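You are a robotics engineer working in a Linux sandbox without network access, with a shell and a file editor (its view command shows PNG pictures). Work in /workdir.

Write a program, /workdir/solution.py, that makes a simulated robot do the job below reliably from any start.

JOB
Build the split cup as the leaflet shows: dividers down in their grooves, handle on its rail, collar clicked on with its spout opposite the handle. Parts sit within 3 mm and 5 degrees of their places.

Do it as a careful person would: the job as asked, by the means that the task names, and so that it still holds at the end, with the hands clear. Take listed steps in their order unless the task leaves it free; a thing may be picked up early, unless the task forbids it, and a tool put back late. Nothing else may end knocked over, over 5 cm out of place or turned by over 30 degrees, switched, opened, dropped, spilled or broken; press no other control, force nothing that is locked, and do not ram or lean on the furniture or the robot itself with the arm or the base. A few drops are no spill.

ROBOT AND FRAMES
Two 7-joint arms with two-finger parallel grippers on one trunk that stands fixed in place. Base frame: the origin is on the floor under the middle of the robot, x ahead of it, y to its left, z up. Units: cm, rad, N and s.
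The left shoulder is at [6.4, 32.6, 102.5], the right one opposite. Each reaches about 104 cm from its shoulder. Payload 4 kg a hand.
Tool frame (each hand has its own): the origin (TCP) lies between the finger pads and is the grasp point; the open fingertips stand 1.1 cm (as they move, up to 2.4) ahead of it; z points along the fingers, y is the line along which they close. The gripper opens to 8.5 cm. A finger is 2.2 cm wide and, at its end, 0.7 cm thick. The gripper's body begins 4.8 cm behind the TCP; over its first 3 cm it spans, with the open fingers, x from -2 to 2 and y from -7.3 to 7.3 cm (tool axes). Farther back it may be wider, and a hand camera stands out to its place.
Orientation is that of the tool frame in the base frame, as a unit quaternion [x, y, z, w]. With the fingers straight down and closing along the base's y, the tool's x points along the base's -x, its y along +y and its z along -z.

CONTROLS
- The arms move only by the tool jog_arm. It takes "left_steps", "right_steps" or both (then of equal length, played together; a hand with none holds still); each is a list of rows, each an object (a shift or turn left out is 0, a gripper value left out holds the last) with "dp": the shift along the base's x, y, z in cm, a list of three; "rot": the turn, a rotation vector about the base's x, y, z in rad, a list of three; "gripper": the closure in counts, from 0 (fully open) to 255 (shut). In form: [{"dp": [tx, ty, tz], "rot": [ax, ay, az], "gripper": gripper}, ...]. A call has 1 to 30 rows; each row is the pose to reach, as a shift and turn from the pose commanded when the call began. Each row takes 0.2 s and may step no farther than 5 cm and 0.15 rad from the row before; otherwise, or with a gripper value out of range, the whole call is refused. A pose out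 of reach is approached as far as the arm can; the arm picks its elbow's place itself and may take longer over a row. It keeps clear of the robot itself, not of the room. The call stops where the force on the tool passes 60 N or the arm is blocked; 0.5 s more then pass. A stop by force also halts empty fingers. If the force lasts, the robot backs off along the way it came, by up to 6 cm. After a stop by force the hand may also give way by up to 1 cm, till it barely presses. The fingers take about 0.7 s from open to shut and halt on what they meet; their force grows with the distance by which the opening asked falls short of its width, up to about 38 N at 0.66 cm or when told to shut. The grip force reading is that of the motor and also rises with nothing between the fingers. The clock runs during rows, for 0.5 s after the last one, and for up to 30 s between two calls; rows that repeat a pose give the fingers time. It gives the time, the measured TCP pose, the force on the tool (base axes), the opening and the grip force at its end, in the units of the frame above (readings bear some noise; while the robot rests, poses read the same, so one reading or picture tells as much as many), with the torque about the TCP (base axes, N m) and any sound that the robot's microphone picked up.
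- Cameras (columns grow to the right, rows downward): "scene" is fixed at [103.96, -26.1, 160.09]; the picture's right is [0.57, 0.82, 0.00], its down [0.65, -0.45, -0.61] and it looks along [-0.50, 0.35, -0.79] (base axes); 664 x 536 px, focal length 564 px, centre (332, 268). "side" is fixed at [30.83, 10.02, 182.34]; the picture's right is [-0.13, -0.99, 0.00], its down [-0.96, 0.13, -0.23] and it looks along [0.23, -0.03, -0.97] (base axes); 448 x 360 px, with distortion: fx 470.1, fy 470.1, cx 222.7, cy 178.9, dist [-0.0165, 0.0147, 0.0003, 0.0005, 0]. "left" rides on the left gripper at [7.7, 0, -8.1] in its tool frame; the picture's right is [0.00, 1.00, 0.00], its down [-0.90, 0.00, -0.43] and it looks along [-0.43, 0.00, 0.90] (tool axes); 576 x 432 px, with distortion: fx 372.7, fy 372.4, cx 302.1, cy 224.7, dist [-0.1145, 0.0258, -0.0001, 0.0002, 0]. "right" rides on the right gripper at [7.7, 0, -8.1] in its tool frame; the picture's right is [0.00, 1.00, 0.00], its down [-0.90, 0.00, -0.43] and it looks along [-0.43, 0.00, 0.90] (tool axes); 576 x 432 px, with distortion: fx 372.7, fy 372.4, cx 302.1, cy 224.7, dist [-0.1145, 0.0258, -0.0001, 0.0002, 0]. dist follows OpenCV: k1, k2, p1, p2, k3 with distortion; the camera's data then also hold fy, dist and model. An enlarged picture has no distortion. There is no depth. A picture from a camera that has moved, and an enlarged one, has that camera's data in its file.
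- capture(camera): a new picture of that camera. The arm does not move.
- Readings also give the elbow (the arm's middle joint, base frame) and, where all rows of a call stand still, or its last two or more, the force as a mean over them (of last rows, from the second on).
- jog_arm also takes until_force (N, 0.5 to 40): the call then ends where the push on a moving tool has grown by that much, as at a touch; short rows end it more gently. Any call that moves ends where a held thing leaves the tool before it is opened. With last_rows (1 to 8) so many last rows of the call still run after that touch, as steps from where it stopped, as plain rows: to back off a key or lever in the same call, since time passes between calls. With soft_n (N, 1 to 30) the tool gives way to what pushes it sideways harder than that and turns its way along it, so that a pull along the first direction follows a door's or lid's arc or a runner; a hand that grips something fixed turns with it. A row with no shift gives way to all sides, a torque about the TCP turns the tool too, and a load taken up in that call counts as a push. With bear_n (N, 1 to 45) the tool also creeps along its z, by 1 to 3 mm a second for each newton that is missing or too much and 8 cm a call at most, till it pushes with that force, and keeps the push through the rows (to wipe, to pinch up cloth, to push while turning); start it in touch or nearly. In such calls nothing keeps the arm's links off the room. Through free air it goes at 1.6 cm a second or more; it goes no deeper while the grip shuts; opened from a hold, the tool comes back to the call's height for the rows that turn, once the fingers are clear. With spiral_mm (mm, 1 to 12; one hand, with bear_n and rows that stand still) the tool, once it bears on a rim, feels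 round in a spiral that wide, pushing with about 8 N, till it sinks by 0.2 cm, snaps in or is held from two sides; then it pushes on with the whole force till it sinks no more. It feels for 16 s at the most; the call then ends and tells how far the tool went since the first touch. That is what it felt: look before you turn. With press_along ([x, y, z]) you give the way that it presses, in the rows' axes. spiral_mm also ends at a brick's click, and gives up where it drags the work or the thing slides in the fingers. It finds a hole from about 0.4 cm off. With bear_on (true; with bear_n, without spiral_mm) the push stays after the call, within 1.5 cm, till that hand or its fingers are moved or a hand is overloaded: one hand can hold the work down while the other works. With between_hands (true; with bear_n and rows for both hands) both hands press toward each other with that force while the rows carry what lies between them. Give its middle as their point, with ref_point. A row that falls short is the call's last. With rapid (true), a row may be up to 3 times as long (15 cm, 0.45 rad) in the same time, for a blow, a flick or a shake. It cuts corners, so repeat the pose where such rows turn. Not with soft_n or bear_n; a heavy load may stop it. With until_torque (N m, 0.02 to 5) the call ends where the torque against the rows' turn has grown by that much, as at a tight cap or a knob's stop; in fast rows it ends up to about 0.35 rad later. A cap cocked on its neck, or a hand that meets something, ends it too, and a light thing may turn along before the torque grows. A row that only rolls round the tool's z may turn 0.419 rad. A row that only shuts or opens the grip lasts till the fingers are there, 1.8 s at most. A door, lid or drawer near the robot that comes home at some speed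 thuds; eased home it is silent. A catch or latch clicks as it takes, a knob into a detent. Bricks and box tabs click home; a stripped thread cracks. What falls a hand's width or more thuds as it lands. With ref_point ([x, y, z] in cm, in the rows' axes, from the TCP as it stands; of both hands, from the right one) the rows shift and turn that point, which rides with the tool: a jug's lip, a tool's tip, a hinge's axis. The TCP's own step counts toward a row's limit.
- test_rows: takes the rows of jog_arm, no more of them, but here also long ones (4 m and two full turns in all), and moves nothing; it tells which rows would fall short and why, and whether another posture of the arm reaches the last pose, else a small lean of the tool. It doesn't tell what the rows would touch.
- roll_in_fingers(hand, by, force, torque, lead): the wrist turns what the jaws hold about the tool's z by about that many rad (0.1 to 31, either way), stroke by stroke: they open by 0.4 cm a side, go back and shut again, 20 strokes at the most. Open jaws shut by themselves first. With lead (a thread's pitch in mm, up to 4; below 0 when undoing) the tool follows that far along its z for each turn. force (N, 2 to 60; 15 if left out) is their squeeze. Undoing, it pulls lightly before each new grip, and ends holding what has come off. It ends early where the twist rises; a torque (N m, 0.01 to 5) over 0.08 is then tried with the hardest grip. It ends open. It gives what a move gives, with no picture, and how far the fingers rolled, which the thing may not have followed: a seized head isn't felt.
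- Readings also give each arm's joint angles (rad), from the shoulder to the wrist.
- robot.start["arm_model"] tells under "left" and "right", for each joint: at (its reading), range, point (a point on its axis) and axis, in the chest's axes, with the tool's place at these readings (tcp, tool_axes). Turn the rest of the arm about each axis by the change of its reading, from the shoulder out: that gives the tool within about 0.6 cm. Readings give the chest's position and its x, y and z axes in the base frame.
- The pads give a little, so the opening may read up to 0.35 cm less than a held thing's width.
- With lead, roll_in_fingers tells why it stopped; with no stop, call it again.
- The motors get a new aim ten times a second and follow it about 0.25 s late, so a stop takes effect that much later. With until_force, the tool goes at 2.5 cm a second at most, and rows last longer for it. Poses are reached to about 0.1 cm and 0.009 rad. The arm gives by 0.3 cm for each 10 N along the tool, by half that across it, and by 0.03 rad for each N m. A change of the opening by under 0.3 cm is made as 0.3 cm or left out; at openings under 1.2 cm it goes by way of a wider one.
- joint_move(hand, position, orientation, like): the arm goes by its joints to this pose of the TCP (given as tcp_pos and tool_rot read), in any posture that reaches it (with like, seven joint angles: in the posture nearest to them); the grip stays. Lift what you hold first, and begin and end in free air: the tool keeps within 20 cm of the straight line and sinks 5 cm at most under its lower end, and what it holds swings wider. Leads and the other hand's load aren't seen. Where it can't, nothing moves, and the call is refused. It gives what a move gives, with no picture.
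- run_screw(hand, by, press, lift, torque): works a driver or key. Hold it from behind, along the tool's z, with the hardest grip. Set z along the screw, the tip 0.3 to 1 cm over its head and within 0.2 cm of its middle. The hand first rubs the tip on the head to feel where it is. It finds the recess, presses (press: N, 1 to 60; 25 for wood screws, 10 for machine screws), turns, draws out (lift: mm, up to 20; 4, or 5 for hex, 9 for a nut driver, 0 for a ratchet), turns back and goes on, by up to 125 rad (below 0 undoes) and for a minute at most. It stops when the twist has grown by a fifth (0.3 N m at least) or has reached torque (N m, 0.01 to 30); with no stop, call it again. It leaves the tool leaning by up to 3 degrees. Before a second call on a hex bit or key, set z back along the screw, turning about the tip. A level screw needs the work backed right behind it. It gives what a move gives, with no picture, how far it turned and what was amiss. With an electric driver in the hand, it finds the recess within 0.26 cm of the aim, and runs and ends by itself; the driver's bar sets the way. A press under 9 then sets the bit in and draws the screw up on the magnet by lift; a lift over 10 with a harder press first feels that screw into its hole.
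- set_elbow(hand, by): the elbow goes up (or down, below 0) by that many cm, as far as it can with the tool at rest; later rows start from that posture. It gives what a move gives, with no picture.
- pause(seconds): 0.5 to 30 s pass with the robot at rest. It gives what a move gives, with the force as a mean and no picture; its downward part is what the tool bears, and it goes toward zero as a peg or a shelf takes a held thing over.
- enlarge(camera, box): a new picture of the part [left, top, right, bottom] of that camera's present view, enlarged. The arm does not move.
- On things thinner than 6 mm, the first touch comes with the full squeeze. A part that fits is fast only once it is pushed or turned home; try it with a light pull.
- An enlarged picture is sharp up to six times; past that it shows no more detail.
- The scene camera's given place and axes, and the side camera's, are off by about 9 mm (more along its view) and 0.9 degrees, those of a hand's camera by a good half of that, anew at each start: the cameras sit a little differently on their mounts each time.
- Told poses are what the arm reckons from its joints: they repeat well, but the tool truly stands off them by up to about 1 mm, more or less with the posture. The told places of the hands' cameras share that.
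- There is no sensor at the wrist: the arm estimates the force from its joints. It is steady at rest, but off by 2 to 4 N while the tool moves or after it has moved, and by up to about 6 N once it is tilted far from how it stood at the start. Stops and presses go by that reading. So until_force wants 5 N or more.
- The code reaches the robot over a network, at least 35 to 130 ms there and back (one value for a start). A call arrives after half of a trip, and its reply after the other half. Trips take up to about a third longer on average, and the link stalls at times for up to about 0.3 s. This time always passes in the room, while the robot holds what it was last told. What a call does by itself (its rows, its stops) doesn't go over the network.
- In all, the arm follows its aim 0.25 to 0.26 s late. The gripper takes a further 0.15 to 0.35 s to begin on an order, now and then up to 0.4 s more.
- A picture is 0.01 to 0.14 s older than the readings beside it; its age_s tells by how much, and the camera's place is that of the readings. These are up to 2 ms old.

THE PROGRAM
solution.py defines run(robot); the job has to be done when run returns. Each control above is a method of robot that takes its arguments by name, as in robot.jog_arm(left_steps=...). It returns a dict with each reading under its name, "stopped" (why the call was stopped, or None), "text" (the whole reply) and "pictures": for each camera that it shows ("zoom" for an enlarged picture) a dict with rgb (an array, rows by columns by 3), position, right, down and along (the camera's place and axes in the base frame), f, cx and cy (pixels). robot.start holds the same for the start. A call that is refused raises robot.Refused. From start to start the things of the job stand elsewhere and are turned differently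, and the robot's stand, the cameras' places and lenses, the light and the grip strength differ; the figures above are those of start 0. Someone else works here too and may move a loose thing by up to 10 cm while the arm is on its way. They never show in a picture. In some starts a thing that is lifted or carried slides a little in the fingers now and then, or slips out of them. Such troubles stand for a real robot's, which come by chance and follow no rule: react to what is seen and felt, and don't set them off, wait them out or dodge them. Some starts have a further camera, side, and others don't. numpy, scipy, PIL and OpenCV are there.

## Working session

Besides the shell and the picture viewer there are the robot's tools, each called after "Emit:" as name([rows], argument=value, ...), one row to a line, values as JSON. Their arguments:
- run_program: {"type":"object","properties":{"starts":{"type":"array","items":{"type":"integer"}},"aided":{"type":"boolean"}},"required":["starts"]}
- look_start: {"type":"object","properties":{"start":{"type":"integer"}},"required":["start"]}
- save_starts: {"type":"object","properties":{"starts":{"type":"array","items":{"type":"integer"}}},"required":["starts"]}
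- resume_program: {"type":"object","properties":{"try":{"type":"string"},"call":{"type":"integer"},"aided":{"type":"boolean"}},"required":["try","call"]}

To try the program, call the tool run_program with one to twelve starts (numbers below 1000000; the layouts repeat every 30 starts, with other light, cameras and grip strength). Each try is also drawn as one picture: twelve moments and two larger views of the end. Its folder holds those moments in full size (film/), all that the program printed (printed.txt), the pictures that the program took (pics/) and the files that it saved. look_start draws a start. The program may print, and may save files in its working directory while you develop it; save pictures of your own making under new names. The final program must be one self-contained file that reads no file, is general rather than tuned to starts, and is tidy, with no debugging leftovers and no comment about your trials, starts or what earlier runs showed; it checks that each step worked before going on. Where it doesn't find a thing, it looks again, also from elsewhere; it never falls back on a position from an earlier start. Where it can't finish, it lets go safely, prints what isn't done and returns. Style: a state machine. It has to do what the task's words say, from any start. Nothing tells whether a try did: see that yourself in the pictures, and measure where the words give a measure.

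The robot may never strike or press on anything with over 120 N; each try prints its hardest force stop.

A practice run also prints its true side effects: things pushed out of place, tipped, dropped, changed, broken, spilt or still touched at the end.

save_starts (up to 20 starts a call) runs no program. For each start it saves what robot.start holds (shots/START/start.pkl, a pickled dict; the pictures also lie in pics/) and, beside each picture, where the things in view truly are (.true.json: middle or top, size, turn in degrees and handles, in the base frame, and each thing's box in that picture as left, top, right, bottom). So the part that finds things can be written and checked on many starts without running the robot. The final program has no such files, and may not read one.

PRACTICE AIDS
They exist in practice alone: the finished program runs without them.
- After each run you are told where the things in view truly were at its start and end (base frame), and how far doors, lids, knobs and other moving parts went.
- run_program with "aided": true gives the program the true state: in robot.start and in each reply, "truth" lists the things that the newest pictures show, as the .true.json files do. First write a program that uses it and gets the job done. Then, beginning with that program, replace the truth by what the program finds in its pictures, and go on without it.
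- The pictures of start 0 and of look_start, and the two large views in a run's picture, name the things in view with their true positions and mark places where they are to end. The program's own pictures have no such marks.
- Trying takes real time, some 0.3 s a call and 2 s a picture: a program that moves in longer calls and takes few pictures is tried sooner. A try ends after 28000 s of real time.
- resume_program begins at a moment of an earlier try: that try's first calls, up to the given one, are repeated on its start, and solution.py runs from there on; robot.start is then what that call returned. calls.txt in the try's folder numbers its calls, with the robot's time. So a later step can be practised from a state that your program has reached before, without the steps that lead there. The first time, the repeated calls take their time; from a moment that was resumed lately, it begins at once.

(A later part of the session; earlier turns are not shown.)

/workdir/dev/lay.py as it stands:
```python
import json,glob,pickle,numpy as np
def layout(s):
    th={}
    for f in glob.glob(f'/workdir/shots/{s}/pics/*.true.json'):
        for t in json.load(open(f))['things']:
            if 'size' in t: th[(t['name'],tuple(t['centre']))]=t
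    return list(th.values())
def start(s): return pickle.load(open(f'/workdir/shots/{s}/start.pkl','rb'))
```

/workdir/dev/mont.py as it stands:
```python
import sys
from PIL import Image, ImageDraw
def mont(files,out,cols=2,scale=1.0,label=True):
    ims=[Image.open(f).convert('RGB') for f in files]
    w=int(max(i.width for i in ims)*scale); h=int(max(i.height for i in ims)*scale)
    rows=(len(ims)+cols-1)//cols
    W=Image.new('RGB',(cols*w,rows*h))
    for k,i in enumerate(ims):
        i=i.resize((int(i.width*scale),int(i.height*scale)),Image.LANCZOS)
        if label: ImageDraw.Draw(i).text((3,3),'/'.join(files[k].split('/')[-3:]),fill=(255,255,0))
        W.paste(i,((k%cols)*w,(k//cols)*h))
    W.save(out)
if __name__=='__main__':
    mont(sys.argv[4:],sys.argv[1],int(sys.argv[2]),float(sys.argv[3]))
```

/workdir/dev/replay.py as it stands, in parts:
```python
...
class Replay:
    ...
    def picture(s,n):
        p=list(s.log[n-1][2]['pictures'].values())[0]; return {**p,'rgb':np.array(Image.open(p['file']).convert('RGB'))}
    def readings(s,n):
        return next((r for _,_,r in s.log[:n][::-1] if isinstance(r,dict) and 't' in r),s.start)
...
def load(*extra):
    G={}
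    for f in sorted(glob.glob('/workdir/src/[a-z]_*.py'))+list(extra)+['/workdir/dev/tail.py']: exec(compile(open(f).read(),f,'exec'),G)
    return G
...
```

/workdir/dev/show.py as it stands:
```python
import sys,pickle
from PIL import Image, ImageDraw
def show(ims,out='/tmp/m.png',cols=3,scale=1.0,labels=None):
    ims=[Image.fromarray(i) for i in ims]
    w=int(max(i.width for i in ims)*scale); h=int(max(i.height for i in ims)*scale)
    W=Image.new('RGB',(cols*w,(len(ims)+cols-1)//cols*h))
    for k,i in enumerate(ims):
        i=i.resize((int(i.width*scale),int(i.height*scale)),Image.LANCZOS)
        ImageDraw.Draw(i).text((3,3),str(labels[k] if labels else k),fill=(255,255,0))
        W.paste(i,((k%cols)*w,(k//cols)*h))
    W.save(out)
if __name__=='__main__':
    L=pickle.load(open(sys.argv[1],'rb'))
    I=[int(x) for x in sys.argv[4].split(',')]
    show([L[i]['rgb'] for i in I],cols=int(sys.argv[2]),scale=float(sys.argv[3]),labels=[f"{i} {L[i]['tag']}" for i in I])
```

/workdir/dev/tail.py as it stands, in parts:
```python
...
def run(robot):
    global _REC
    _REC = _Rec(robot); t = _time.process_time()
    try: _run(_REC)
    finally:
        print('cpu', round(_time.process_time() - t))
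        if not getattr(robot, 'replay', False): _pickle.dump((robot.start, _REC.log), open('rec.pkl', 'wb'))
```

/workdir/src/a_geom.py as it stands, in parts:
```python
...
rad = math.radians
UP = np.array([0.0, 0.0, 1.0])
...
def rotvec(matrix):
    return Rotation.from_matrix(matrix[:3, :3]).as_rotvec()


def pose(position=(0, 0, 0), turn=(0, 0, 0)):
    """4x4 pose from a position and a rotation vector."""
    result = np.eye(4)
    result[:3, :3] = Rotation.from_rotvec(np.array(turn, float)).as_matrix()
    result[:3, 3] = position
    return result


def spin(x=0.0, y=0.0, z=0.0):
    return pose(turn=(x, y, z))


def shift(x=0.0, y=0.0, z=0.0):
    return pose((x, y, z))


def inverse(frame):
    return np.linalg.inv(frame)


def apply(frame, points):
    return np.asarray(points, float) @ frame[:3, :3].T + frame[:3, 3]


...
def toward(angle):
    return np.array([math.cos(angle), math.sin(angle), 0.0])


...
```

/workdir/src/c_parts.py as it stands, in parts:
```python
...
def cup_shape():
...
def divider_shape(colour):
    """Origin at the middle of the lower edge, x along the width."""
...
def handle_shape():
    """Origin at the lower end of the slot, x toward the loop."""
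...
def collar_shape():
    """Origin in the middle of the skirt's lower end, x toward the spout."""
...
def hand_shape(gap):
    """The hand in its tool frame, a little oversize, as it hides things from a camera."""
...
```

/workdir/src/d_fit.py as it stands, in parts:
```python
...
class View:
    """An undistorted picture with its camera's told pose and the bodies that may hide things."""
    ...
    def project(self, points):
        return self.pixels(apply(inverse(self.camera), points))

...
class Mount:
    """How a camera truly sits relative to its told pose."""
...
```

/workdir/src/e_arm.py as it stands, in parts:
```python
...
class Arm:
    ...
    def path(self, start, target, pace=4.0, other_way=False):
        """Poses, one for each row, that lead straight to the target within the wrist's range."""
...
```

Emit:
run_program(starts=[72,79,70,78,84,87,81,89,82,63,76,65], aided=true)

```text
start 72: the program ran to its end; ended at 31 s after 14 calls; force stops 0; side effects: none; picture: runs/010_start72/film.png
truly, at the start (base frame, cm): white split cup middle [68.8, -1.3, 80.2], turned 142.0 degrees; narrow pink divider middle [61.6, 29.7, 82.2], turned -85.0 degrees; wide teal divider middle [62.5, 18.1, 82.2], turned -85.0 degrees; wide teal divider middle [70.1, 30.4, 82.2], turned -85.0 degrees; narrow pink divider middle [71.0, 18.8, 82.2], turned -85.0 degrees; purple cup handle middle [69.9, -43.1, 77.0], turned 8.0 degrees; grey spout collar middle [69.9, -28.8, 78.2], turned 177.0 degrees; divider stand middle [66.1, 24.3, 77.6], turned -85.0 degrees
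truly, at the end (base frame, cm): white split cup middle [68.8, -1.3, 80.2], turned 142.0 degrees; narrow pink divider middle [61.6, 29.7, 82.2], turned -85.0 degrees; wide teal divider middle [62.5, 18.1, 82.2], turned -85.0 degrees; wide teal divider middle [70.1, 30.4, 82.2], turned -85.0 degrees; narrow pink divider middle [71.0, 18.8, 82.2], turned -85.0 degrees; purple cup handle middle [69.9, -43.1, 77.0], turned 8.0 degrees; grey spout collar middle [69.9, -28.8, 78.2], turned 177.0 degrees; divider stand middle [66.1, 24.3, 77.6], turned -85.0 degrees; cup parts board middle [66.7, -25.2, 76.4], turned -91.0 degrees
cpu 0

start 79: the program ran to its end; ended at 19 s after 14 calls; force stops 0; side effects: none; picture: runs/010_start79/film.png
truly, at the start (base frame, cm): white split cup middle [62.8, 3.4, 80.2], turned -82.0 degrees; narrow pink divider middle [56.5, 31.3, 82.2], turned -87.0 degrees; wide teal divider middle [57.1, 19.7, 82.2], turned -87.0 degrees; wide teal divider middle [65.0, 31.7, 82.2], turned -87.0 degrees; narrow pink divider middle [65.6, 20.1, 82.2], turned -87.0 degrees; purple cup handle middle [69.3, -4.6, 77.0], turned -34.0 degrees; grey spout collar middle [65.4, -32.2, 78.0], turned -45.0 degrees; cup parts board middle [60.5, -19.5, 76.4], turned -92.0 degrees; divider stand middle [60.8, 25.7, 77.6], turned -87.0 degrees
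truly, at the end (base frame, cm): white split cup middle [62.8, 3.4, 80.2], turned -82.0 degrees; narrow pink divider middle [56.5, 31.3, 82.2], turned -87.0 degrees; wide teal divider middle [57.1, 19.7, 82.2], turned -87.0 degrees; wide teal divider middle [65.0, 31.7, 82.2], turned -87.0 degrees; narrow pink divider middle [65.6, 20.1, 82.2], turned -87.0 degrees; purple cup handle middle [69.3, -4.6, 77.0], turned -34.0 degrees; grey spout collar middle [65.4, -32.2, 78.0], turned -45.0 degrees; divider stand middle [60.8, 25.7, 77.6], turned -87.0 degrees; cup parts board middle [60.5, -19.5, 76.4], turned -92.0 degrees
cpu 0

start 70: the program ran to its end; ended at 17 s after 14 calls; force stops 0; side effects: none; picture: runs/010_start70/film.png
truly, at the start (base frame, cm): white split cup middle [60.5, -5.6, 80.2], turned 180.0 degrees; narrow pink divider middle [52.2, 25.0, 82.2], turned -91.0 degrees; wide teal divider middle [52.0, 13.4, 82.2], turned -91.0 degrees; wide teal divider middle [60.7, 24.8, 82.2], turned -91.0 degrees; narrow pink divider middle [60.5, 13.2, 82.2], turned -91.0 degrees; purple cup handle middle [48.0, -26.2, 79.4], turned -114.0 degrees; grey spout collar middle [60.8, -38.3, 78.1], turned -173.0 degrees; cup parts board middle [56.4, -25.5, 76.4], turned -93.0 degrees; divider stand middle [56.1, 19.1, 77.6], turned -91.0 degrees; split cup leaflet middle [77.5, -3.0, 89.5], turned -90.0 degrees
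truly, at the end (base frame, cm): white split cup middle [60.5, -5.6, 80.2], turned 180.0 degrees; narrow pink divider middle [52.2, 25.0, 82.2], turned -91.0 degrees; wide teal divider middle [52.0, 13.4, 82.2], turned -91.0 degrees; wide teal divider middle [60.7, 24.8, 82.2], turned -91.0 degrees; narrow pink divider middle [60.5, 13.2, 82.2], turned -91.0 degrees; purple cup handle middle [48.0, -26.2, 79.4], turned -114.0 degrees; grey spout collar middle [60.8, -38.3, 78.1], turned -173.0 degrees; cup parts board middle [56.4, -25.5, 76.4], turned -93.0 degrees; divider stand middle [56.1, 19.1, 77.6], turned -91.0 degrees
cpu 0

start 78: the program ran to its end; ended at 19 s after 14 calls; force stops 0; side effects: none; picture: runs/010_start78/film.png
truly, at the start (base frame, cm): white split cup middle [56.4, -3.3, 80.2], turned 145.0 degrees; narrow pink divider middle [51.5, 26.2, 82.2], turned -84.0 degrees; wide teal divider middle [52.7, 14.7, 82.2], turned -84.0 degrees; wide teal divider middle [60.0, 27.1, 82.2], turned -84.0 degrees; narrow pink divider middle [61.2, 15.6, 82.2], turned -84.0 degrees; purple cup handle middle [49.2, -28.9, 79.4], turned 26.0 degrees; grey spout collar middle [64.9, -31.3, 78.2], turned -1.0 degrees; cup parts board middle [57.2, -25.5, 76.4], turned -90.0 degrees; divider stand middle [56.1, 20.9, 77.6], turned -84.0 degrees; split cup leaflet middle [77.5, -3.0, 89.5], turned -90.0 degrees
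truly, at the end (base frame, cm): white split cup middle [56.4, -3.3, 80.2], turned 145.0 degrees; narrow pink divider middle [51.5, 26.2, 82.2], turned -84.0 degrees; wide teal divider middle [52.7, 14.7, 82.2], turned -84.0 degrees; wide teal divider middle [60.0, 27.1, 82.2], turned -84.0 degrees; narrow pink divider middle [61.2, 15.6, 82.2], turned -84.0 degrees; purple cup handle middle [49.2, -28.9, 79.4], turned 26.0 degrees; grey spout collar middle [64.9, -31.3, 78.2], turned -1.0 degrees; cup parts board middle [57.2, -25.5, 76.4], turned -90.0 degrees; divider stand middle [56.1, 20.9, 77.6], turned -84.0 degrees
cpu 0

start 84: the program ran to its end; ended at 21 s after 14 calls; force stops 0; side effects: none; picture: runs/010_start84/film.png
truly, at the start (base frame, cm): white split cup middle [57.1, 4.3, 80.2], turned -104.0 degrees; narrow pink divider middle [51.7, 30.8, 82.2], turned -87.0 degrees; wide teal divider middle [52.3, 19.2, 82.2], turned -87.0 degrees; wide teal divider middle [60.1, 31.3, 82.2], turned -87.0 degrees; narrow pink divider middle [60.8, 19.7, 82.2], turned -87.0 degrees; purple cup handle middle [64.5, -14.1, 79.4], turned -126.0 degrees; grey spout collar middle [50.0, -12.0, 78.1], turned 102.0 degrees; divider stand middle [56.0, 25.2, 77.6], turned -87.0 degrees; cup parts board middle [57.2, -20.5, 76.4], turned -90.0 degrees; split cup leaflet middle [77.5, 2.0, 89.5], turned -90.0 degrees
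truly, at the end (base frame, cm): white split cup middle [57.1, 4.3, 80.2], turned -104.0 degrees; narrow pink divider middle [51.7, 30.8, 82.2], turned -87.0 degrees; wide teal divider middle [52.3, 19.2, 82.2], turned -87.0 degrees; wide teal divider middle [60.1, 31.3, 82.2], turned -87.0 degrees; narrow pink divider middle [60.8, 19.7, 82.2], turned -87.0 degrees; purple cup handle middle [64.5, -14.1, 79.4], turned -126.0 degrees; grey spout collar middle [50.0, -12.0, 78.1], turned 102.0 degrees; divider stand middle [56.0, 25.2, 77.6], turned -87.0 degrees; cup parts board middle [57.2, -20.5, 76.4], turned -90.0 degrees
cpu 0

start 87: the program ran to its end; ended at 33 s after 14 calls; force stops 0; side effects: none; picture: runs/010_start87/film.png
truly, at the start (base frame, cm): white split cup middle [60.9, 16.9, 80.2], turned -179.0 degrees; narrow pink divider middle [51.1, 42.8, 82.2], turned -91.0 degrees; wide teal divider middle [50.9, 31.2, 82.2], turned -91.0 degrees; wide teal divider middle [59.6, 42.6, 82.2], turned -91.0 degrees; narrow pink divider middle [59.4, 31.0, 82.2], turned -91.0 degrees; purple cup handle middle [56.5, -1.3, 79.4], turned -151.0 degrees; grey spout collar middle [60.1, -15.1, 78.2], turned -80.0 degrees; divider stand middle [55.0, 36.9, 77.6], turned -91.0 degrees; cup parts board middle [55.6, -8.5, 76.4], turned -87.0 degrees; split cup leaflet middle [77.5, 17.0, 89.5], turned -90.0 degrees
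truly, at the end (base frame, cm): white split cup middle [60.9, 16.9, 80.2], turned -179.0 degrees; narrow pink divider middle [51.1, 42.8, 82.2], turned -91.0 degrees; wide teal divider middle [50.9, 31.2, 82.2], turned -91.0 degrees; wide teal divider middle [59.6, 42.6, 82.2], turned -91.0 degrees; narrow pink divider middle [59.4, 31.0, 82.2], turned -91.0 degrees; purple cup handle middle [56.5, -1.3, 79.4], turned -151.0 degrees; grey spout collar middle [60.1, -15.1, 78.2], turned -80.0 degrees; divider stand middle [55.0, 36.9, 77.6], turned -91.0 degrees; split cup leaflet middle [77.5, 17.0, 89.5], turned -90.0 degrees; cup parts board middle [55.6, -8.5, 76.4], turned -87.0 degrees; kitchen scale tare button middle [73.9, -40.5, 78.1], slid to -0.0 (shut 0.0, open 0.2)
truly, parts that move: kitchen scale tare button slides from 0 (shut) to 2 (open) mm: -0 at the start, -0 to -0 on the way, -0 at the end
cpu 0

start 81: the program ran to its end; ended at 17 s after 14 calls; force stops 0; side effects: none; picture: runs/010_start81/film.png
truly, at the start (base frame, cm): white split cup middle [71.2, 4.9, 80.2], turned -123.0 degrees; narrow pink divider middle [68.2, 35.3, 82.2], turned -90.0 degrees; wide teal divider middle [68.2, 23.7, 82.2], turned -90.0 degrees; wide teal divider middle [76.7, 35.3, 82.2], turned -90.0 degrees; narrow pink divider middle [76.7, 23.7, 82.2], turned -90.0 degrees; purple cup handle middle [64.4, -7.2, 79.4], turned -118.0 degrees; grey spout collar middle [72.6, -24.0, 78.2], turned -90.0 degrees; cup parts board middle [70.9, -17.4, 76.4], turned -85.0 degrees
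truly, at the end (base frame, cm): white split cup middle [71.2, 4.9, 80.2], turned -123.0 degrees; narrow pink divider middle [68.2, 35.3, 82.2], turned -90.0 degrees; wide teal divider middle [68.2, 23.7, 82.2], turned -90.0 degrees; wide teal divider middle [76.7, 35.3, 82.2], turned -90.0 degrees; narrow pink divider middle [76.7, 23.7, 82.2], turned -90.0 degrees; purple cup handle middle [64.4, -7.2, 79.4], turned -118.0 degrees; grey spout collar middle [72.6, -24.0, 78.2], turned -90.0 degrees; divider stand middle [72.2, 29.5, 77.6], turned -90.0 degrees; cup parts board middle [70.9, -17.4, 76.4], turned -85.0 degrees
cpu 0

start 89: the program ran to its end; ended at 29 s after 14 calls; force stops 0; side effects: none; picture: runs/010_start89/film.png
truly, at the start (base frame, cm): white split cup middle [72.1, 4.0, 80.2], turned -78.0 degrees; narrow pink divider middle [66.5, 32.1, 82.2], turned -90.0 degrees; wide teal divider middle [66.4, 20.5, 82.2], turned -90.0 degrees; wide teal divider middle [75.0, 32.0, 82.2], turned -90.0 degrees; narrow pink divider middle [74.9, 20.4, 82.2], turned -90.0 degrees; purple cup handle middle [63.2, -20.5, 79.4], turned 76.0 degrees; grey spout collar middle [71.9, -33.0, 78.1], turned -164.0 degrees; cup parts board middle [72.2, -20.5, 76.4], turned -90.0 degrees
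truly, at the end (base frame, cm): white split cup middle [72.1, 4.0, 80.2], turned -78.0 degrees; narrow pink divider middle [66.5, 32.1, 82.2], turned -90.0 degrees; wide teal divider middle [66.4, 20.5, 82.2], turned -90.0 degrees; wide teal divider middle [75.0, 32.0, 82.2], turned -90.0 degrees; narrow pink divider middle [74.9, 20.4, 82.2], turned -90.0 degrees; purple cup handle middle [63.2, -20.5, 79.4], turned 76.0 degrees; grey spout collar middle [71.9, -33.0, 78.1], turned -164.0 degrees; divider stand middle [70.5, 26.3, 77.6], turned -90.0 degrees; cup parts board middle [72.2, -20.5, 76.4], turned -90.0 degrees
cpu 0

start 82: the program ran to its end; ended at 33 s after 14 calls; force stops 0; side effects: none; picture: runs/010_start82/film.png
truly, at the start (base frame, cm): white split cup middle [67.8, 17.1, 80.2], turned -27.0 degrees; narrow pink divider middle [62.8, 45.3, 82.2], turned -89.0 degrees; wide teal divider middle [63.0, 33.7, 82.2], turned -89.0 degrees; wide teal divider middle [71.3, 45.4, 82.2], turned -89.0 degrees; narrow pink divider middle [71.5, 33.8, 82.2], turned -89.0 degrees; purple cup handle middle [72.1, 2.0, 79.4], turned 35.0 degrees; grey spout collar middle [59.3, -4.7, 78.2], turned -84.0 degrees; divider stand middle [66.9, 39.5, 77.6], turned -89.0 degrees; cup parts board middle [67.2, -5.5, 76.4], turned -90.0 degrees
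truly, at the end (base frame, cm): white split cup middle [67.8, 17.1, 80.2], turned -27.0 degrees; narrow pink divider middle [62.8, 45.3, 82.2], turned -89.0 degrees; wide teal divider middle [63.0, 33.7, 82.2], turned -89.0 degrees; wide teal divider middle [71.3, 45.4, 82.2], turned -89.0 degrees; narrow pink divider middle [71.5, 33.8, 82.2], turned -89.0 degrees; purple cup handle middle [72.1, 2.0, 79.4], turned 35.0 degrees; grey spout collar middle [59.3, -4.7, 78.2], turned -84.0 degrees; divider stand middle [66.9, 39.5, 77.6], turned -89.0 degrees
cpu 0

start 63: the program ran to its end; ended at 28 s after 14 calls; force stops 0; side effects: none; picture: runs/010_start63/film.png
truly, at the start (base frame, cm): white split cup middle [68.0, -4.8, 80.2], turned 143.0 degrees; narrow pink divider middle [61.2, 27.2, 82.2], turned -91.0 degrees; wide teal divider middle [61.0, 15.6, 82.2], turned -91.0 degrees; wide teal divider middle [69.7, 27.1, 82.2], turned -91.0 degrees; narrow pink divider middle [69.5, 15.5, 82.2], turned -91.0 degrees; purple cup handle middle [61.6, -19.1, 79.4], turned 23.0 degrees; grey spout collar middle [70.2, -37.2, 78.2], turned 134.0 degrees; cup parts board middle [66.1, -26.6, 76.4], turned -94.0 degrees; split cup leaflet middle [87.5, -3.0, 89.5], turned -90.0 degrees
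truly, at the end (base frame, cm): white split cup middle [68.0, -4.8, 80.2], turned 143.0 degrees; narrow pink divider middle [61.2, 27.2, 82.2], turned -91.0 degrees; wide teal divider middle [61.0, 15.6, 82.2], turned -91.0 degrees; wide teal divider middle [69.7, 27.1, 82.2], turned -91.0 degrees; narrow pink divider middle [69.5, 15.5, 82.2], turned -91.0 degrees; purple cup handle middle [61.6, -19.1, 79.4], turned 23.0 degrees; grey spout collar middle [70.2, -37.2, 78.2], turned 134.0 degrees; cup parts board middle [66.1, -26.6, 76.4], turned -94.0 degrees; divider stand middle [65.1, 21.3, 77.6], turned -91.0 degrees
cpu 0

start 76: the program ran to its end; ended at 18 s after 14 calls; force stops 0; side effects: none; picture: runs/010_start76/film.png
truly, at the start (base frame, cm): white split cup middle [62.4, 3.2, 80.2], turned -54.0 degrees; narrow pink divider middle [57.3, 31.0, 82.2], turned -95.0 degrees; wide teal divider middle [56.3, 19.4, 82.2], turned -95.0 degrees; wide teal divider middle [65.7, 30.3, 82.2], turned -95.0 degrees; narrow pink divider middle [64.7, 18.7, 82.2], turned -95.0 degrees; purple cup handle middle [66.7, -12.5, 79.4], turned 171.0 degrees; grey spout collar middle [58.9, -33.1, 78.1], turned 63.0 degrees; cup parts board middle [62.2, -20.5, 76.4], turned -90.0 degrees; divider stand middle [60.7, 24.9, 77.6], turned -95.0 degrees
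truly, at the end (base frame, cm): white split cup middle [62.4, 3.2, 80.2], turned -54.0 degrees; narrow pink divider middle [57.3, 31.0, 82.2], turned -95.0 degrees; wide teal divider middle [56.3, 19.4, 82.2], turned -95.0 degrees; wide teal divider middle [65.7, 30.3, 82.2], turned -95.0 degrees; narrow pink divider middle [64.7, 18.7, 82.2], turned -95.0 degrees; purple cup handle middle [66.7, -12.5, 79.4], turned 171.0 degrees; grey spout collar middle [58.9, -33.1, 78.1], turned 63.0 degrees; divider stand middle [60.7, 24.9, 77.6], turned -95.0 degrees; cup parts board middle [62.2, -20.5, 76.4], turned -90.0 degrees
cpu 0

start 65: the program ran to its end; ended at 17 s after 14 calls; force stops 0; side effects: none; picture: runs/010_start65/film.png
truly, at the start (base frame, cm): white split cup middle [75.0, 18.3, 80.2], turned -112.0 degrees; narrow pink divider middle [67.7, 45.6, 82.2], turned -95.0 degrees; wide teal divider middle [66.8, 34.0, 82.2], turned -95.0 degrees; wide teal divider middle [76.2, 44.9, 82.2], turned -95.0 degrees; narrow pink divider middle [75.3, 33.3, 82.2], turned -95.0 degrees; purple cup handle middle [74.3, 3.9, 79.4], turned -171.0 degrees; grey spout collar middle [74.9, -17.7, 78.2], turned -154.0 degrees; divider stand middle [71.3, 39.5, 77.6], turned -95.0 degrees
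truly, at the end (base frame, cm): white split cup middle [75.0, 18.3, 80.2], turned -112.0 degrees; narrow pink divider middle [67.7, 45.6, 82.2], turned -95.0 degrees; wide teal divider middle [66.8, 34.0, 82.2], turned -95.0 degrees; wide teal divider middle [76.2, 44.9, 82.2], turned -95.0 degrees; narrow pink divider middle [75.3, 33.3, 82.2], turned -95.0 degrees; purple cup handle middle [74.3, 3.9, 79.4], turned -171.0 degrees; grey spout collar middle [74.9, -17.7, 78.2], turned -154.0 degrees; divider stand middle [71.3, 39.5, 77.6], turned -95.0 degrees
cpu 0
```

```bash
cd /workdir && python3 dev/mont.py /tmp/m.png 3 1.0 runs/010_start79/pics/*zoom.png runs/010_start78/pics/*zoom.png
```

```text
(no output)
```

View /tmp/m.png

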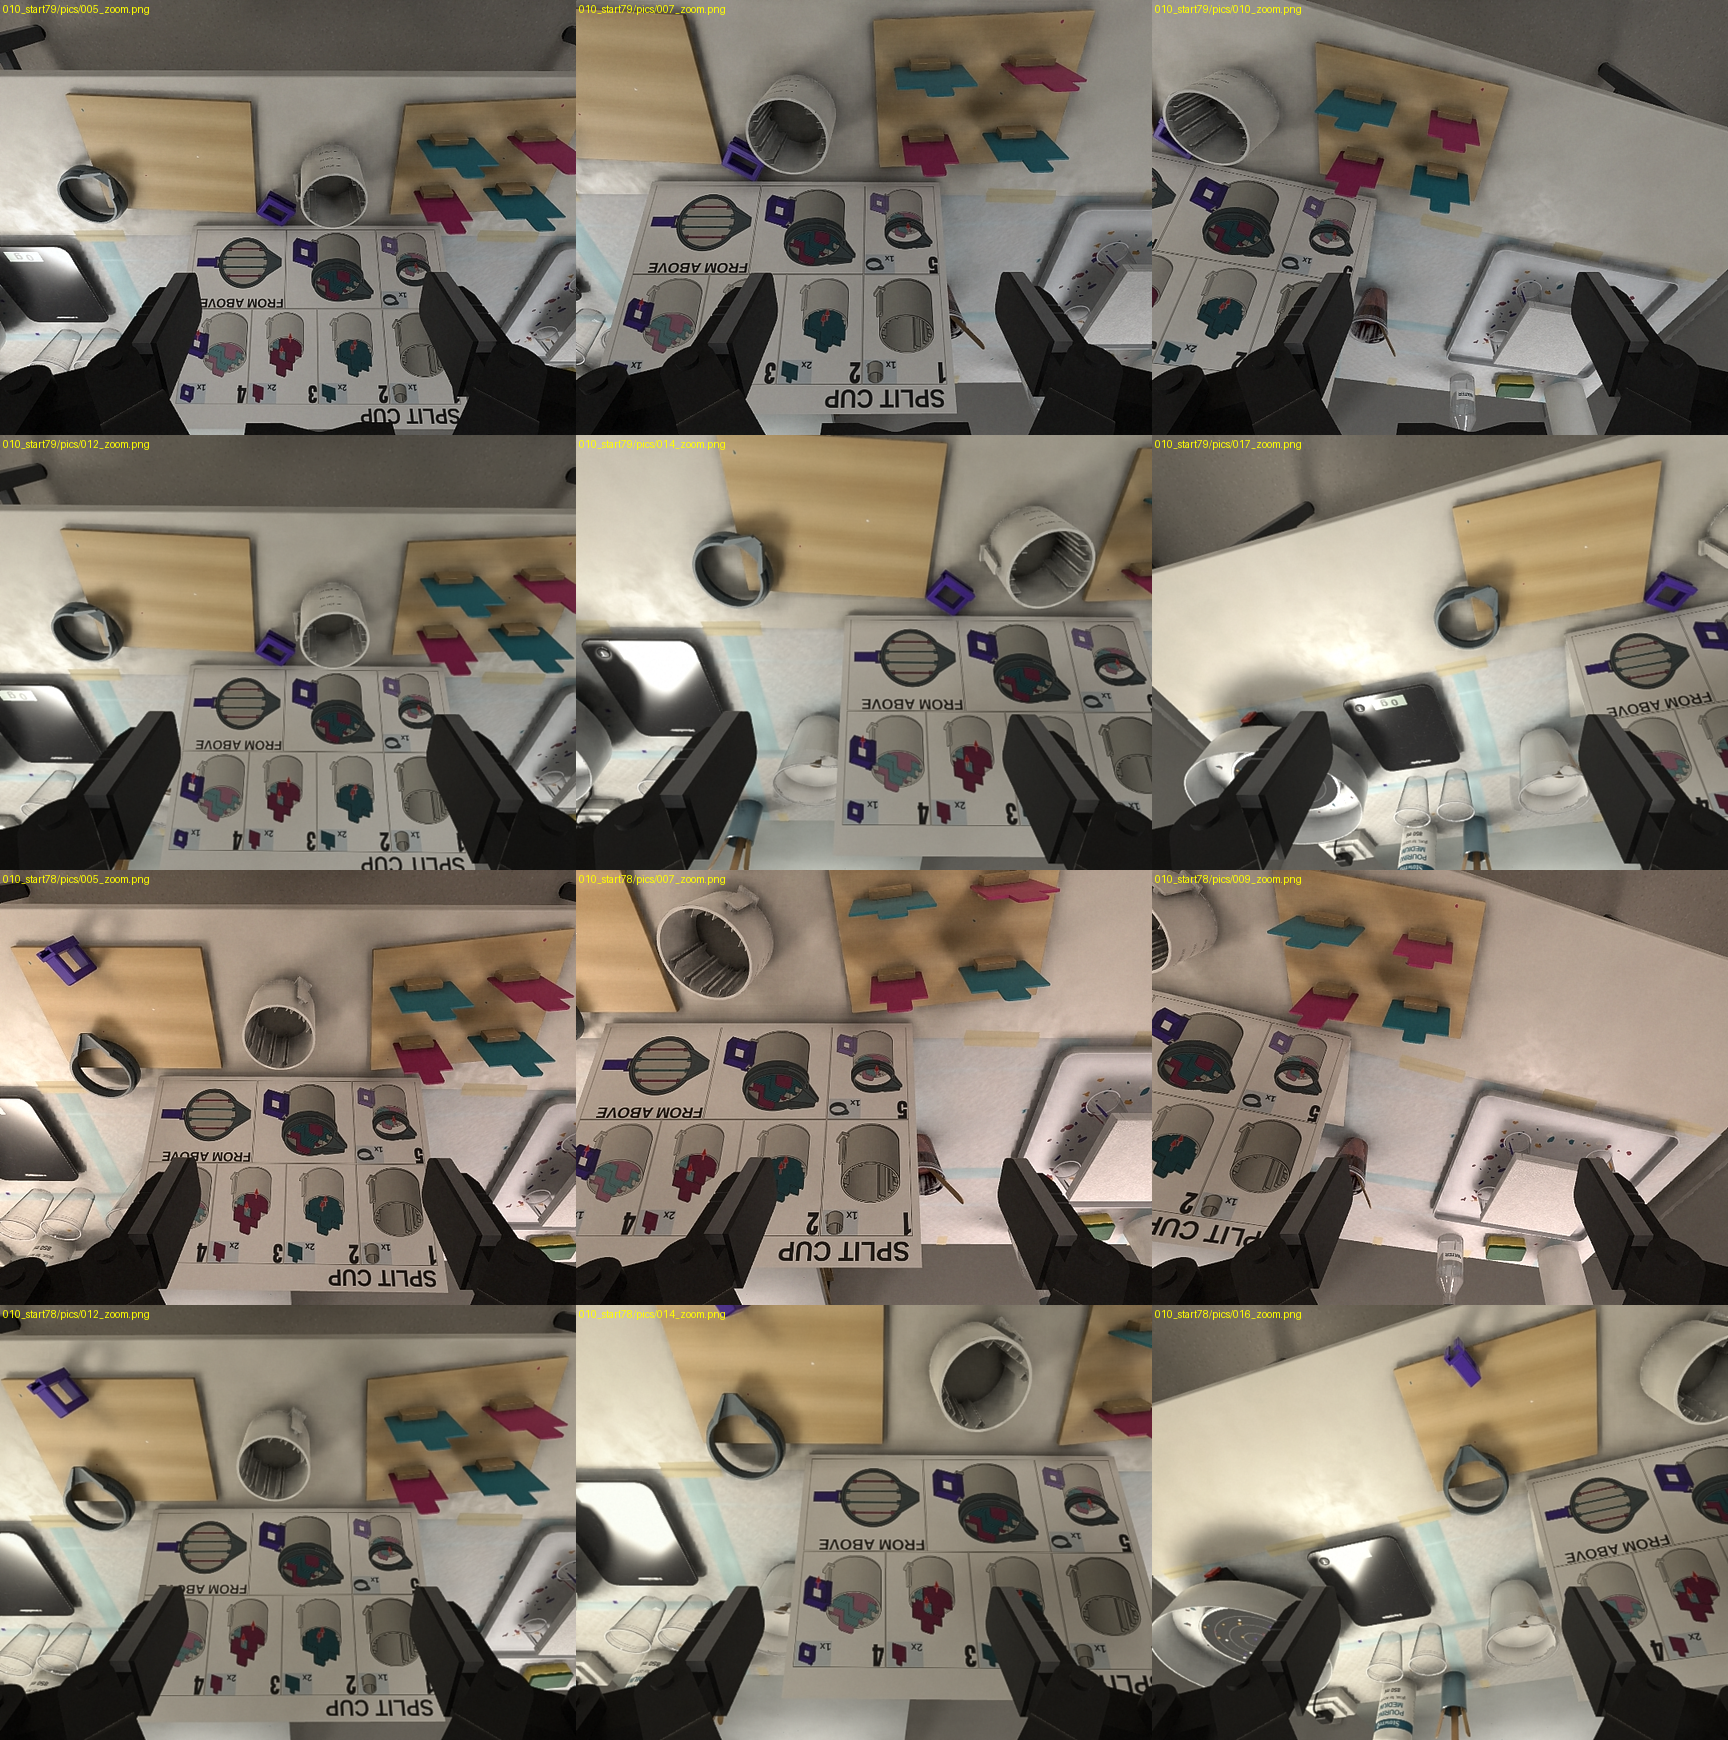

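```bash
cd /workdir && cat > dev/surv.py <<'E'
from lib import *
from replay import Replay
def truth_frame(t):
    c=np.array(t['centre'],float); y=rad(t['yaw']); n=t['name']
    if 'cup' in n and 'white' in n: return pose(c-0.55*toward(y)-UP*4.25,(0,0,y))
    if 'divider' in n: return pose(c-UP*5.28,(0,0,y))
    if 'handle' in n: return pose(c,(0,0,y))@spin(x=rad(t['tilt']))@shift(-1.65,0,-2.5)
    if 'collar' in n: return pose(c,(0,0,y+math.pi))@shift(-0.95,0,-1.27)
def survey(run):
    R=Replay(run); views=[]; mounts={'left':Mount(),'right':Mount()}; T={}
    for i,(n,k,r) in enumerate(R.log):
        if n=='enlarge' and len(views)<6:
            rd=R.readings(i+1); h=k['camera']
            f=pose(rd[h+'_tcp_pos'],Rotation.from_quat(rd[h+'_tool_rot']).as_rotvec())
            views.append(View(R.picture(i+1),mounts[h],[(hand_shape(rd[h+'_finger_gap']),f)]))
            for t in r.get('truth') or []:
                if 'size' in t: T[(t['name'],tuple(np.round(t['centre'])))]=t
    return views,list(T.values())
RUNS=[r.split('/')[-1] for r in sorted(glob.glob('/workdir/runs/010_*'))]
SH={'wide teal divider':divider_shape('teal'),'narrow pink divider':divider_shape('pink'),'purple cup handle':handle_shape(),'grey spout collar':collar_shape(),'white split cup':cup_shape()}
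E
cat > /tmp/a.py <<'E'
import sys; sys.path.insert(0,'/workdir/dev')
from surv import *
def tints(view):
    rgb=cv2.GaussianBlur(view.rgb,(0,0),0.8)+4
    lg=np.log(rgb); lum=lg.mean(2); ch=lg-lum[...,None]
    pale=(lum>np.percentile(lum,55))&(ch[...,0]-ch[...,2]<0.35)&(rgb.max(2)<250)
    white=np.median(lg[pale],0)
    return lg-white,white
ims=[]
for run in RUNS:
    views,T=survey(run); acc={}
    for v in views:
        L,w=tints(v)
        for t in T:
            if t['name'] not in SH: continue
            sh=SH[t['name']]; F=truth_frame(t); m=np.zeros(L.shape[:2],np.uint8)
            for s in sh.solids: cv2.fillConvexPoly(m,cv2.convexHull(v.project(apply(F,s)).astype(np.int32)),1)
            m=cv2.erode(m,np.ones((5,5),np.uint8))>0; m[270:]=0
            acc.setdefault(t['name'].split()[1],[]).append(L[m])
    print(run,np.exp(w).round())
    for n,a in acc.items():
        a=np.concatenate(a); q=np.c_[a[:,0]-a[:,1],a[:,2]-a[:,1],a.mean(1)]
        print('   ',n,*[np.percentile(q[:,k],[20,50,80]).round(2) for k in range(3)])
    L,w=tints(views[4]); 
    ims.append(np.clip(np.dstack([128+400*(L[...,0]-L[...,1]),128+80*L.mean(2),128+400*(L[...,2]-L[...,1])]),0,255).astype(np.uint8))
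show(ims,cols=4,scale=0.8)
E
python3 /tmp/a.py | head -50
```

```text
Traceback (most recent call last):
  File "/tmp/a.py", line 11, in <module>
    views,T=survey(run); acc={}
            ~~~~~~^^^^^
  File "/workdir/dev/surv.py", line 10, in survey
    R=Replay(run); views=[]; mounts={'left':Mount(),'right':Mount()}; T={}
  File "/workdir/dev/replay.py", line 10, in __init__
    s.start,s.log=pickle.load(open(run+'/rec.pkl','rb')); s.i=0; s.stop=stop
                              ~~~~^^^^^^^^^^^^^^^^^^^^^
FileNotFoundError: [Errno 2] No such file or directory: '/workdir/runs/010_start63/rec.pkl'
```

View /tmp/m.png

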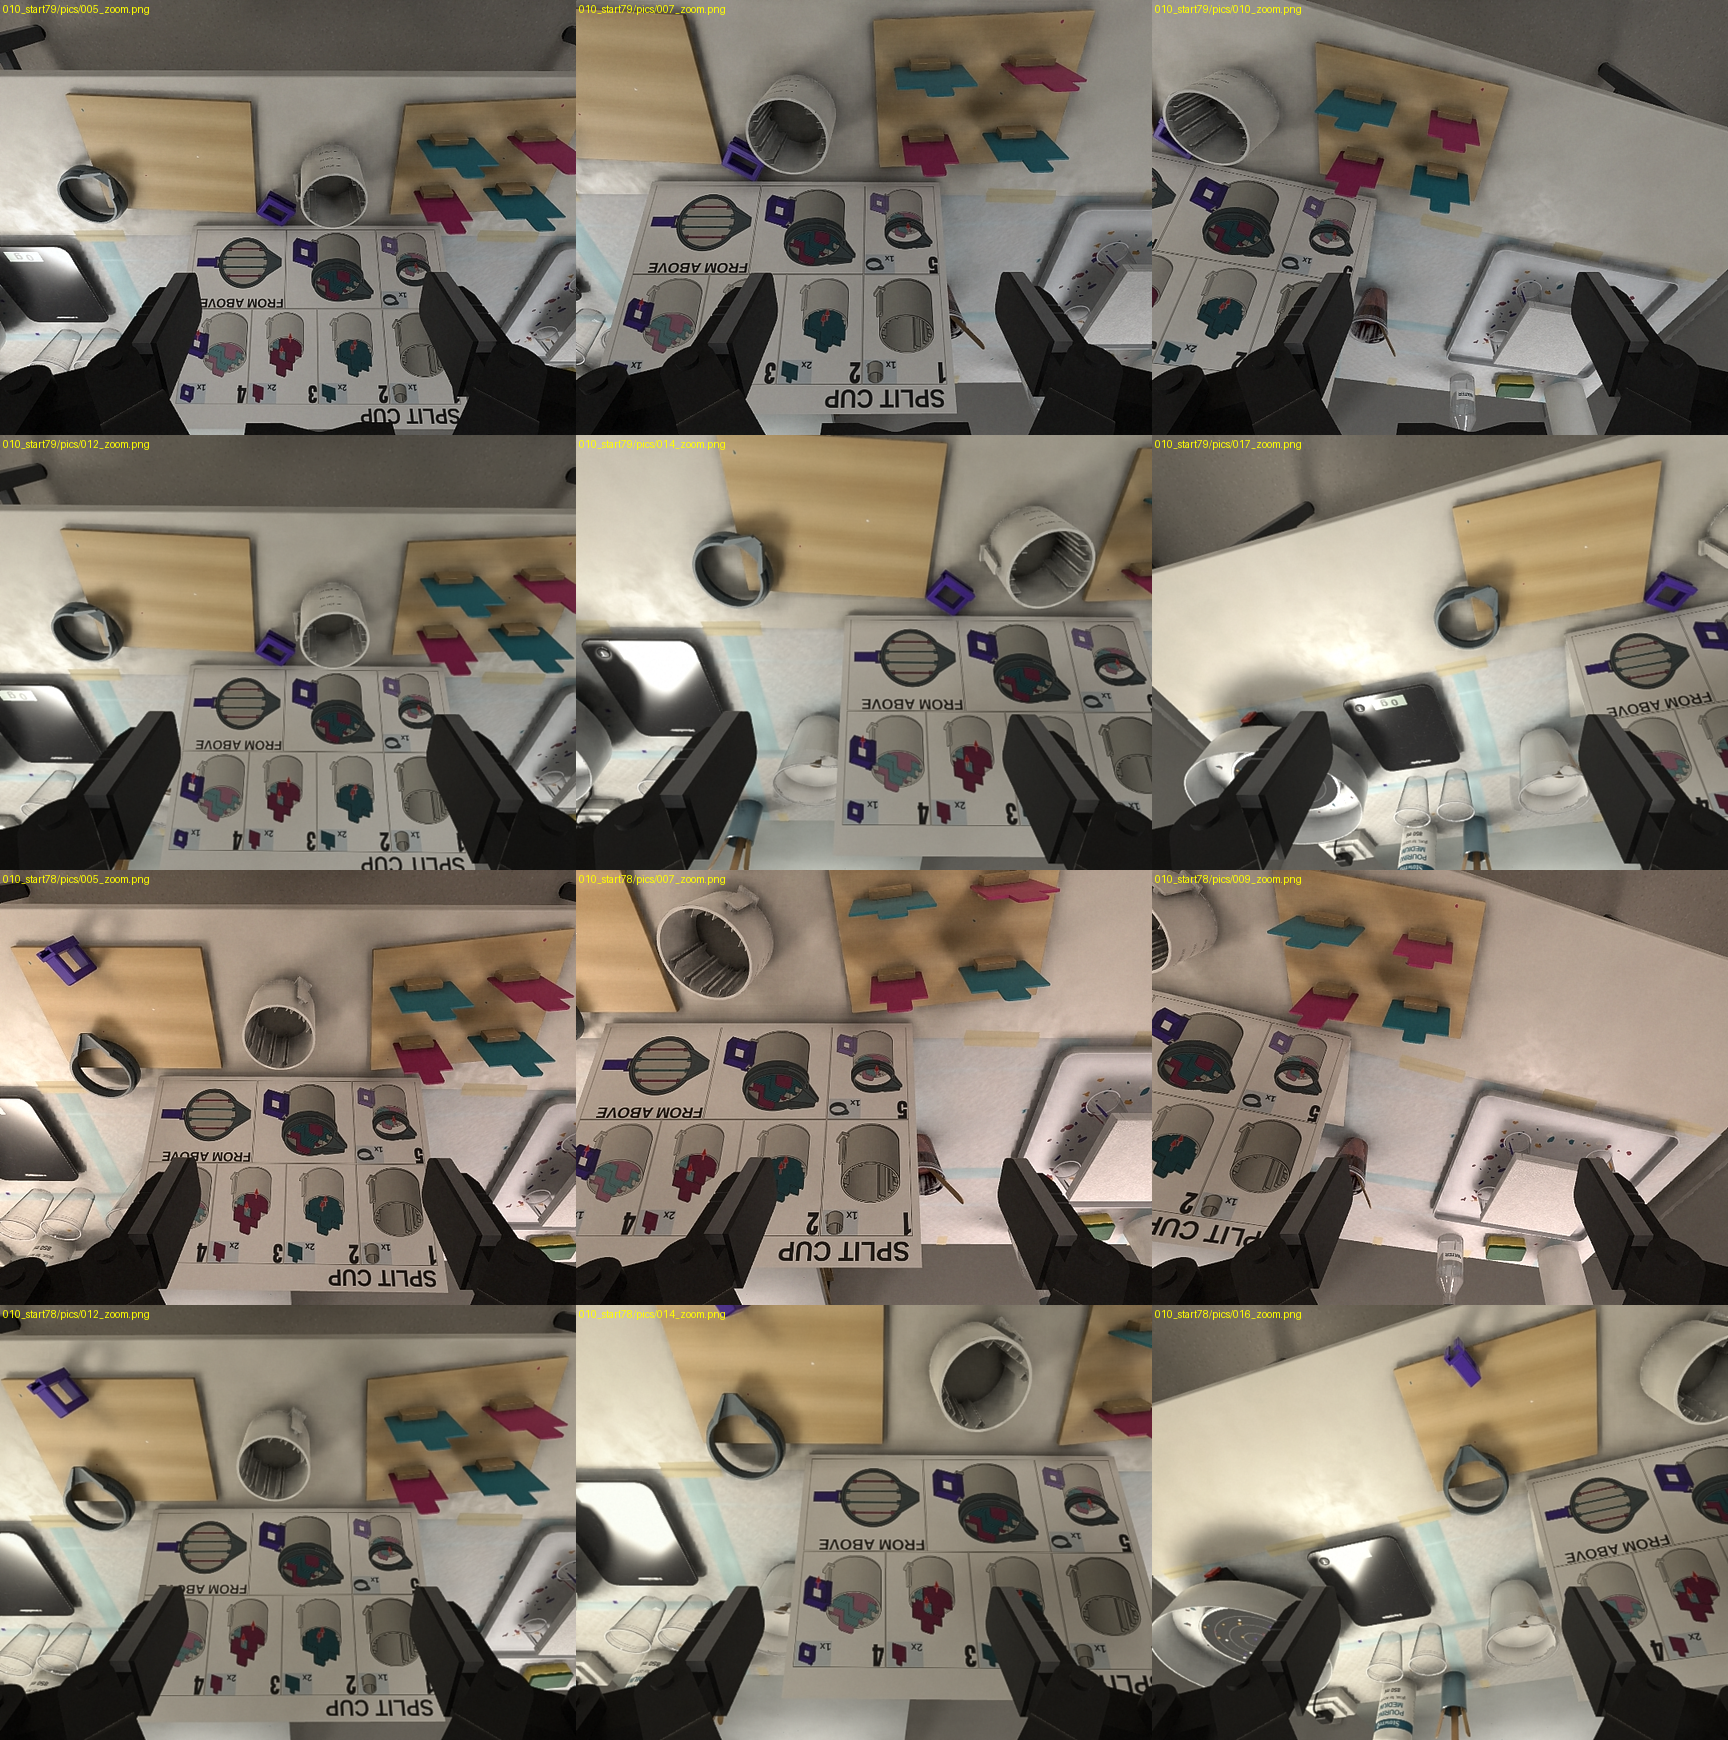

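```bash
cd /workdir && ls runs/010_start63 runs/010_start63/pics && cat runs/010_start63/pics/*zoom.json | head -c 900; sed -i "s/if not getattr(robot, 'replay', False):/if type(robot).__name__ != 'Replay':/" dev/tail.py
```

```text
runs/010_start63:
calls.txt
film
film.png
pics
printed.txt
solution.py

runs/010_start63/pics:
000_left.json
000_left.png
000_right.json
000_right.png
000_scene.json
000_scene.png
000_side.json
000_side.png
005_zoom.json
005_zoom.png
008_zoom.json
008_zoom.png
010_zoom.json
010_zoom.png
012_zoom.json
012_zoom.png
015_zoom.json
015_zoom.png
017_zoom.json
017_zoom.png
{"position": [37.62, -0.23, 120.05], "right": [-0.0016, 1.0, 0.0001], "down": [0.7834, 0.0012, 0.6215], "along": [0.6215, 0.0012, -0.7834], "f": 335.6, "cx": 303.7, "cy": 226.6, "age_s": 0.028}{"position": [47.64, 14.15, 118.06], "right": [-0.0014, 1.0, -0.0038], "down": [0.7825, 0.0035, 0.6227], "along": [0.6227, -0.0021, -0.7825], "f": 335.6, "cx": 303.7, "cy": 226.6, "age_s": 0.021}{"position": [40.91, 27.47, 120.02], "right": [-0.2596, 0.9657, -0.002], "down": [0.7514, 0.2033, 0.6278], "along": [0.6067, 0.1614, -0.7784], "f": 335.6, "cx": 303.7, "cy": 226.6, "age_s": 0.031}{"position": [37.71, 0.01, 120.17], "right": [0.0027, 1.0, -0.0039], "down": [0.7817, 0.0003, 0.6236], "along": [0.6237, -0.0047, -0.7817], "f": 335.6, "cx": 303.7, "cy": 226.6, "age_s": 0.052}{"position": [47.77, -14.19, 118.21], "right": [-0.0087, 1.0, -0.0004], "down": [0.7821, 0.0071, 0.6231], "along": [0.6231,
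```

```bash
cd /workdir && python3 - <<'E'
s=open('dev/surv.py').read()
a=s.index('def survey'); b=s.index('RUNS=')
s=s[:a]+'''import json
from PIL import Image
from lay import layout
def survey(run):
    views=[]; mounts=[Mount(),Mount()]
    for i,f in enumerate(sorted(glob.glob(f'/workdir/runs/{run}/pics/*zoom.png'))[:6]):
        p=json.load(open(f[:-3]+'json')); p['rgb']=np.array(Image.open(f).convert('RGB'))
        v=View(p,mounts[i//3])
        t2c=pose((7.7,0,-8.1),rotvec(np.array([[0,1,0],[-.9022,0,-.4313],[-.4313,0,.9022]]).T))
        v.blockers=[(hand_shape(8.52),v.told@inverse(t2c))]; views.append(v)
    return views,layout(int(run.split('start')[1])%30)
'''+s[b:]
open('dev/surv.py','w').write(s)
E
python3 /tmp/a.py | head -45
```

```text
010_start63 [161. 165. 156.]
    split [-0.    0.01  0.02] [-0.03 -0.02 -0.01] [-0.8  -0.32 -0.11]
    pink [0.5  1.12 1.23] [0.11 0.64 0.73] [-1.05 -0.95 -0.78]
    teal [-0.99 -0.85 -0.26] [0.02 0.11 0.14] [-1.06 -0.98 -0.78]
    cup [0.17 0.31 0.4 ] [0.53 0.85 1.06] [-1.2  -0.86 -0.49]
    spout [-0.11 -0.08 -0.04] [0.01 0.05 0.08] [-1.26 -0.94 -0.42]
010_start65 [186. 185. 174.]
    split [0.   0.01 0.02] [-0.04 -0.03 -0.02] [-0.77 -0.36 -0.16]
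    pink [0.18 0.75 1.25] [-0.3   0.25  0.75] [-1.03 -0.83 -0.66]
    teal [-0.89 -0.57  0.14] [-0.26  0.08  0.13] [-1.03 -0.93 -0.68]
    cup [0.17 0.35 0.43] [0.16 0.87 1.06] [-1.26 -1.02 -0.77]
    spout [-0.1  -0.04  0.09] [-0.17 -0.01  0.05] [-1.15 -0.81 -0.41]
010_start70 [174. 171. 162.]
    split [-0.    0.01  0.02] [-0.04 -0.02 -0.01] [-0.86 -0.38 -0.16]
    pink [0.22 0.88 1.12] [-0.16  0.41  0.62] [-0.97 -0.81 -0.66]
    teal [-0.79 -0.57  0.06] [-0.17  0.08  0.12] [-0.97 -0.84 -0.72]
    cup [0.16 0.27 0.42] [0.32 0.89 1.11] [-1.05 -0.88 -0.53]
    spout [-0.13 -0.08 -0.01] [-0.02  0.04  0.08] [-1.16 -0.99 -0.4 ]
010_start72 [185. 181. 169.]
    split [-0.    0.01  0.02] [-0.04 -0.02 -0.01] [-0.89 -0.35 -0.13]
    pink [0.5  1.14 1.22] [0.07 0.66 0.73] [-1.11 -1.   -0.88]
    teal [-1.   -0.9  -0.44] [0.04 0.12 0.13] [-1.14 -1.06 -0.98]
    cup [0.05 0.17 0.3 ] [0.37 0.66 0.89] [-1.3  -0.75  0.04]
    spout [-0.13 -0.09 -0.03] [-0.02  0.04  0.08] [-1.36 -1.13 -0.56]
010_start76 [214. 213. 202.]
    split [-0.    0.    0.01] [-0.03 -0.02 -0.01] [-0.83 -0.35 -0.12]
    pink [0.28 0.91 1.19] [-0.17  0.44  0.7 ] [-0.99 -0.87 -0.7 ]
    teal [-0.79 -0.69 -0.03] [-0.13  0.1   0.12] [-0.98 -0.86 -0.74]
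    cup [0.21 0.38 0.45] [0.59 0.96 1.13] [-1.11 -0.89 -0.69]
    spout [-0.11 -0.08  0.  ] [-0.05  0.03  0.07] [-1.13 -0.91 -0.42]
010_start78 [207. 201. 179.]
    split [0.   0.01 0.02] [-0.04 -0.02 -0.01] [-0.85 -0.38 -0.16]
    pink [0.22 0.93 1.09] [-0.19  0.46  0.6 ] [-1.04 -0.92 -0.78]
    teal [-0.79 -0.59  0.01] [-0.14  0.09  0.13] [-1.04 -0.94 -0.79]
    cup [0.1  0.19 0.35] [0.09 0.64 0.97] [-1.02 -0.63 -0.32]
    spout [-0.09 -0.06 -0.01] [-0.03  0.01  0.04] [-1.28 -0.74 -0.08]
010_start79 [208. 205. 190.]
    split [-0.01  0.01  0.02] [-0.03 -0.02 -0.  ] [-0.85 -0.41 -0.15]
    pink [0.54 1.03 1.2 ] [0.12 0.58 0.73] [-1.07 -0.98 -0.82]
    teal [-0.88 -0.77 -0.35] [0.04 0.13 0.14] [-1.05 -0.97 -0.84]
    cup [0.07 0.3  0.4 ] [0.31 0.9  1.09] [-1.3  -0.89 -0.59]
    spout [-0.09 -0.06 -0.03] [0.01 0.03 0.05] [-1.13 -0.58 -0.11]
010_start81 [174. 168. 156.]
    split [-0.01  0.    0.01] [-0.03 -0.02 -0.01] [-0.82 -0.36 -0.15]
    pink [0.19 1.06 1.21] [-0.28  0.59  0.73] [-1.01 -0.83 -0.71]
```

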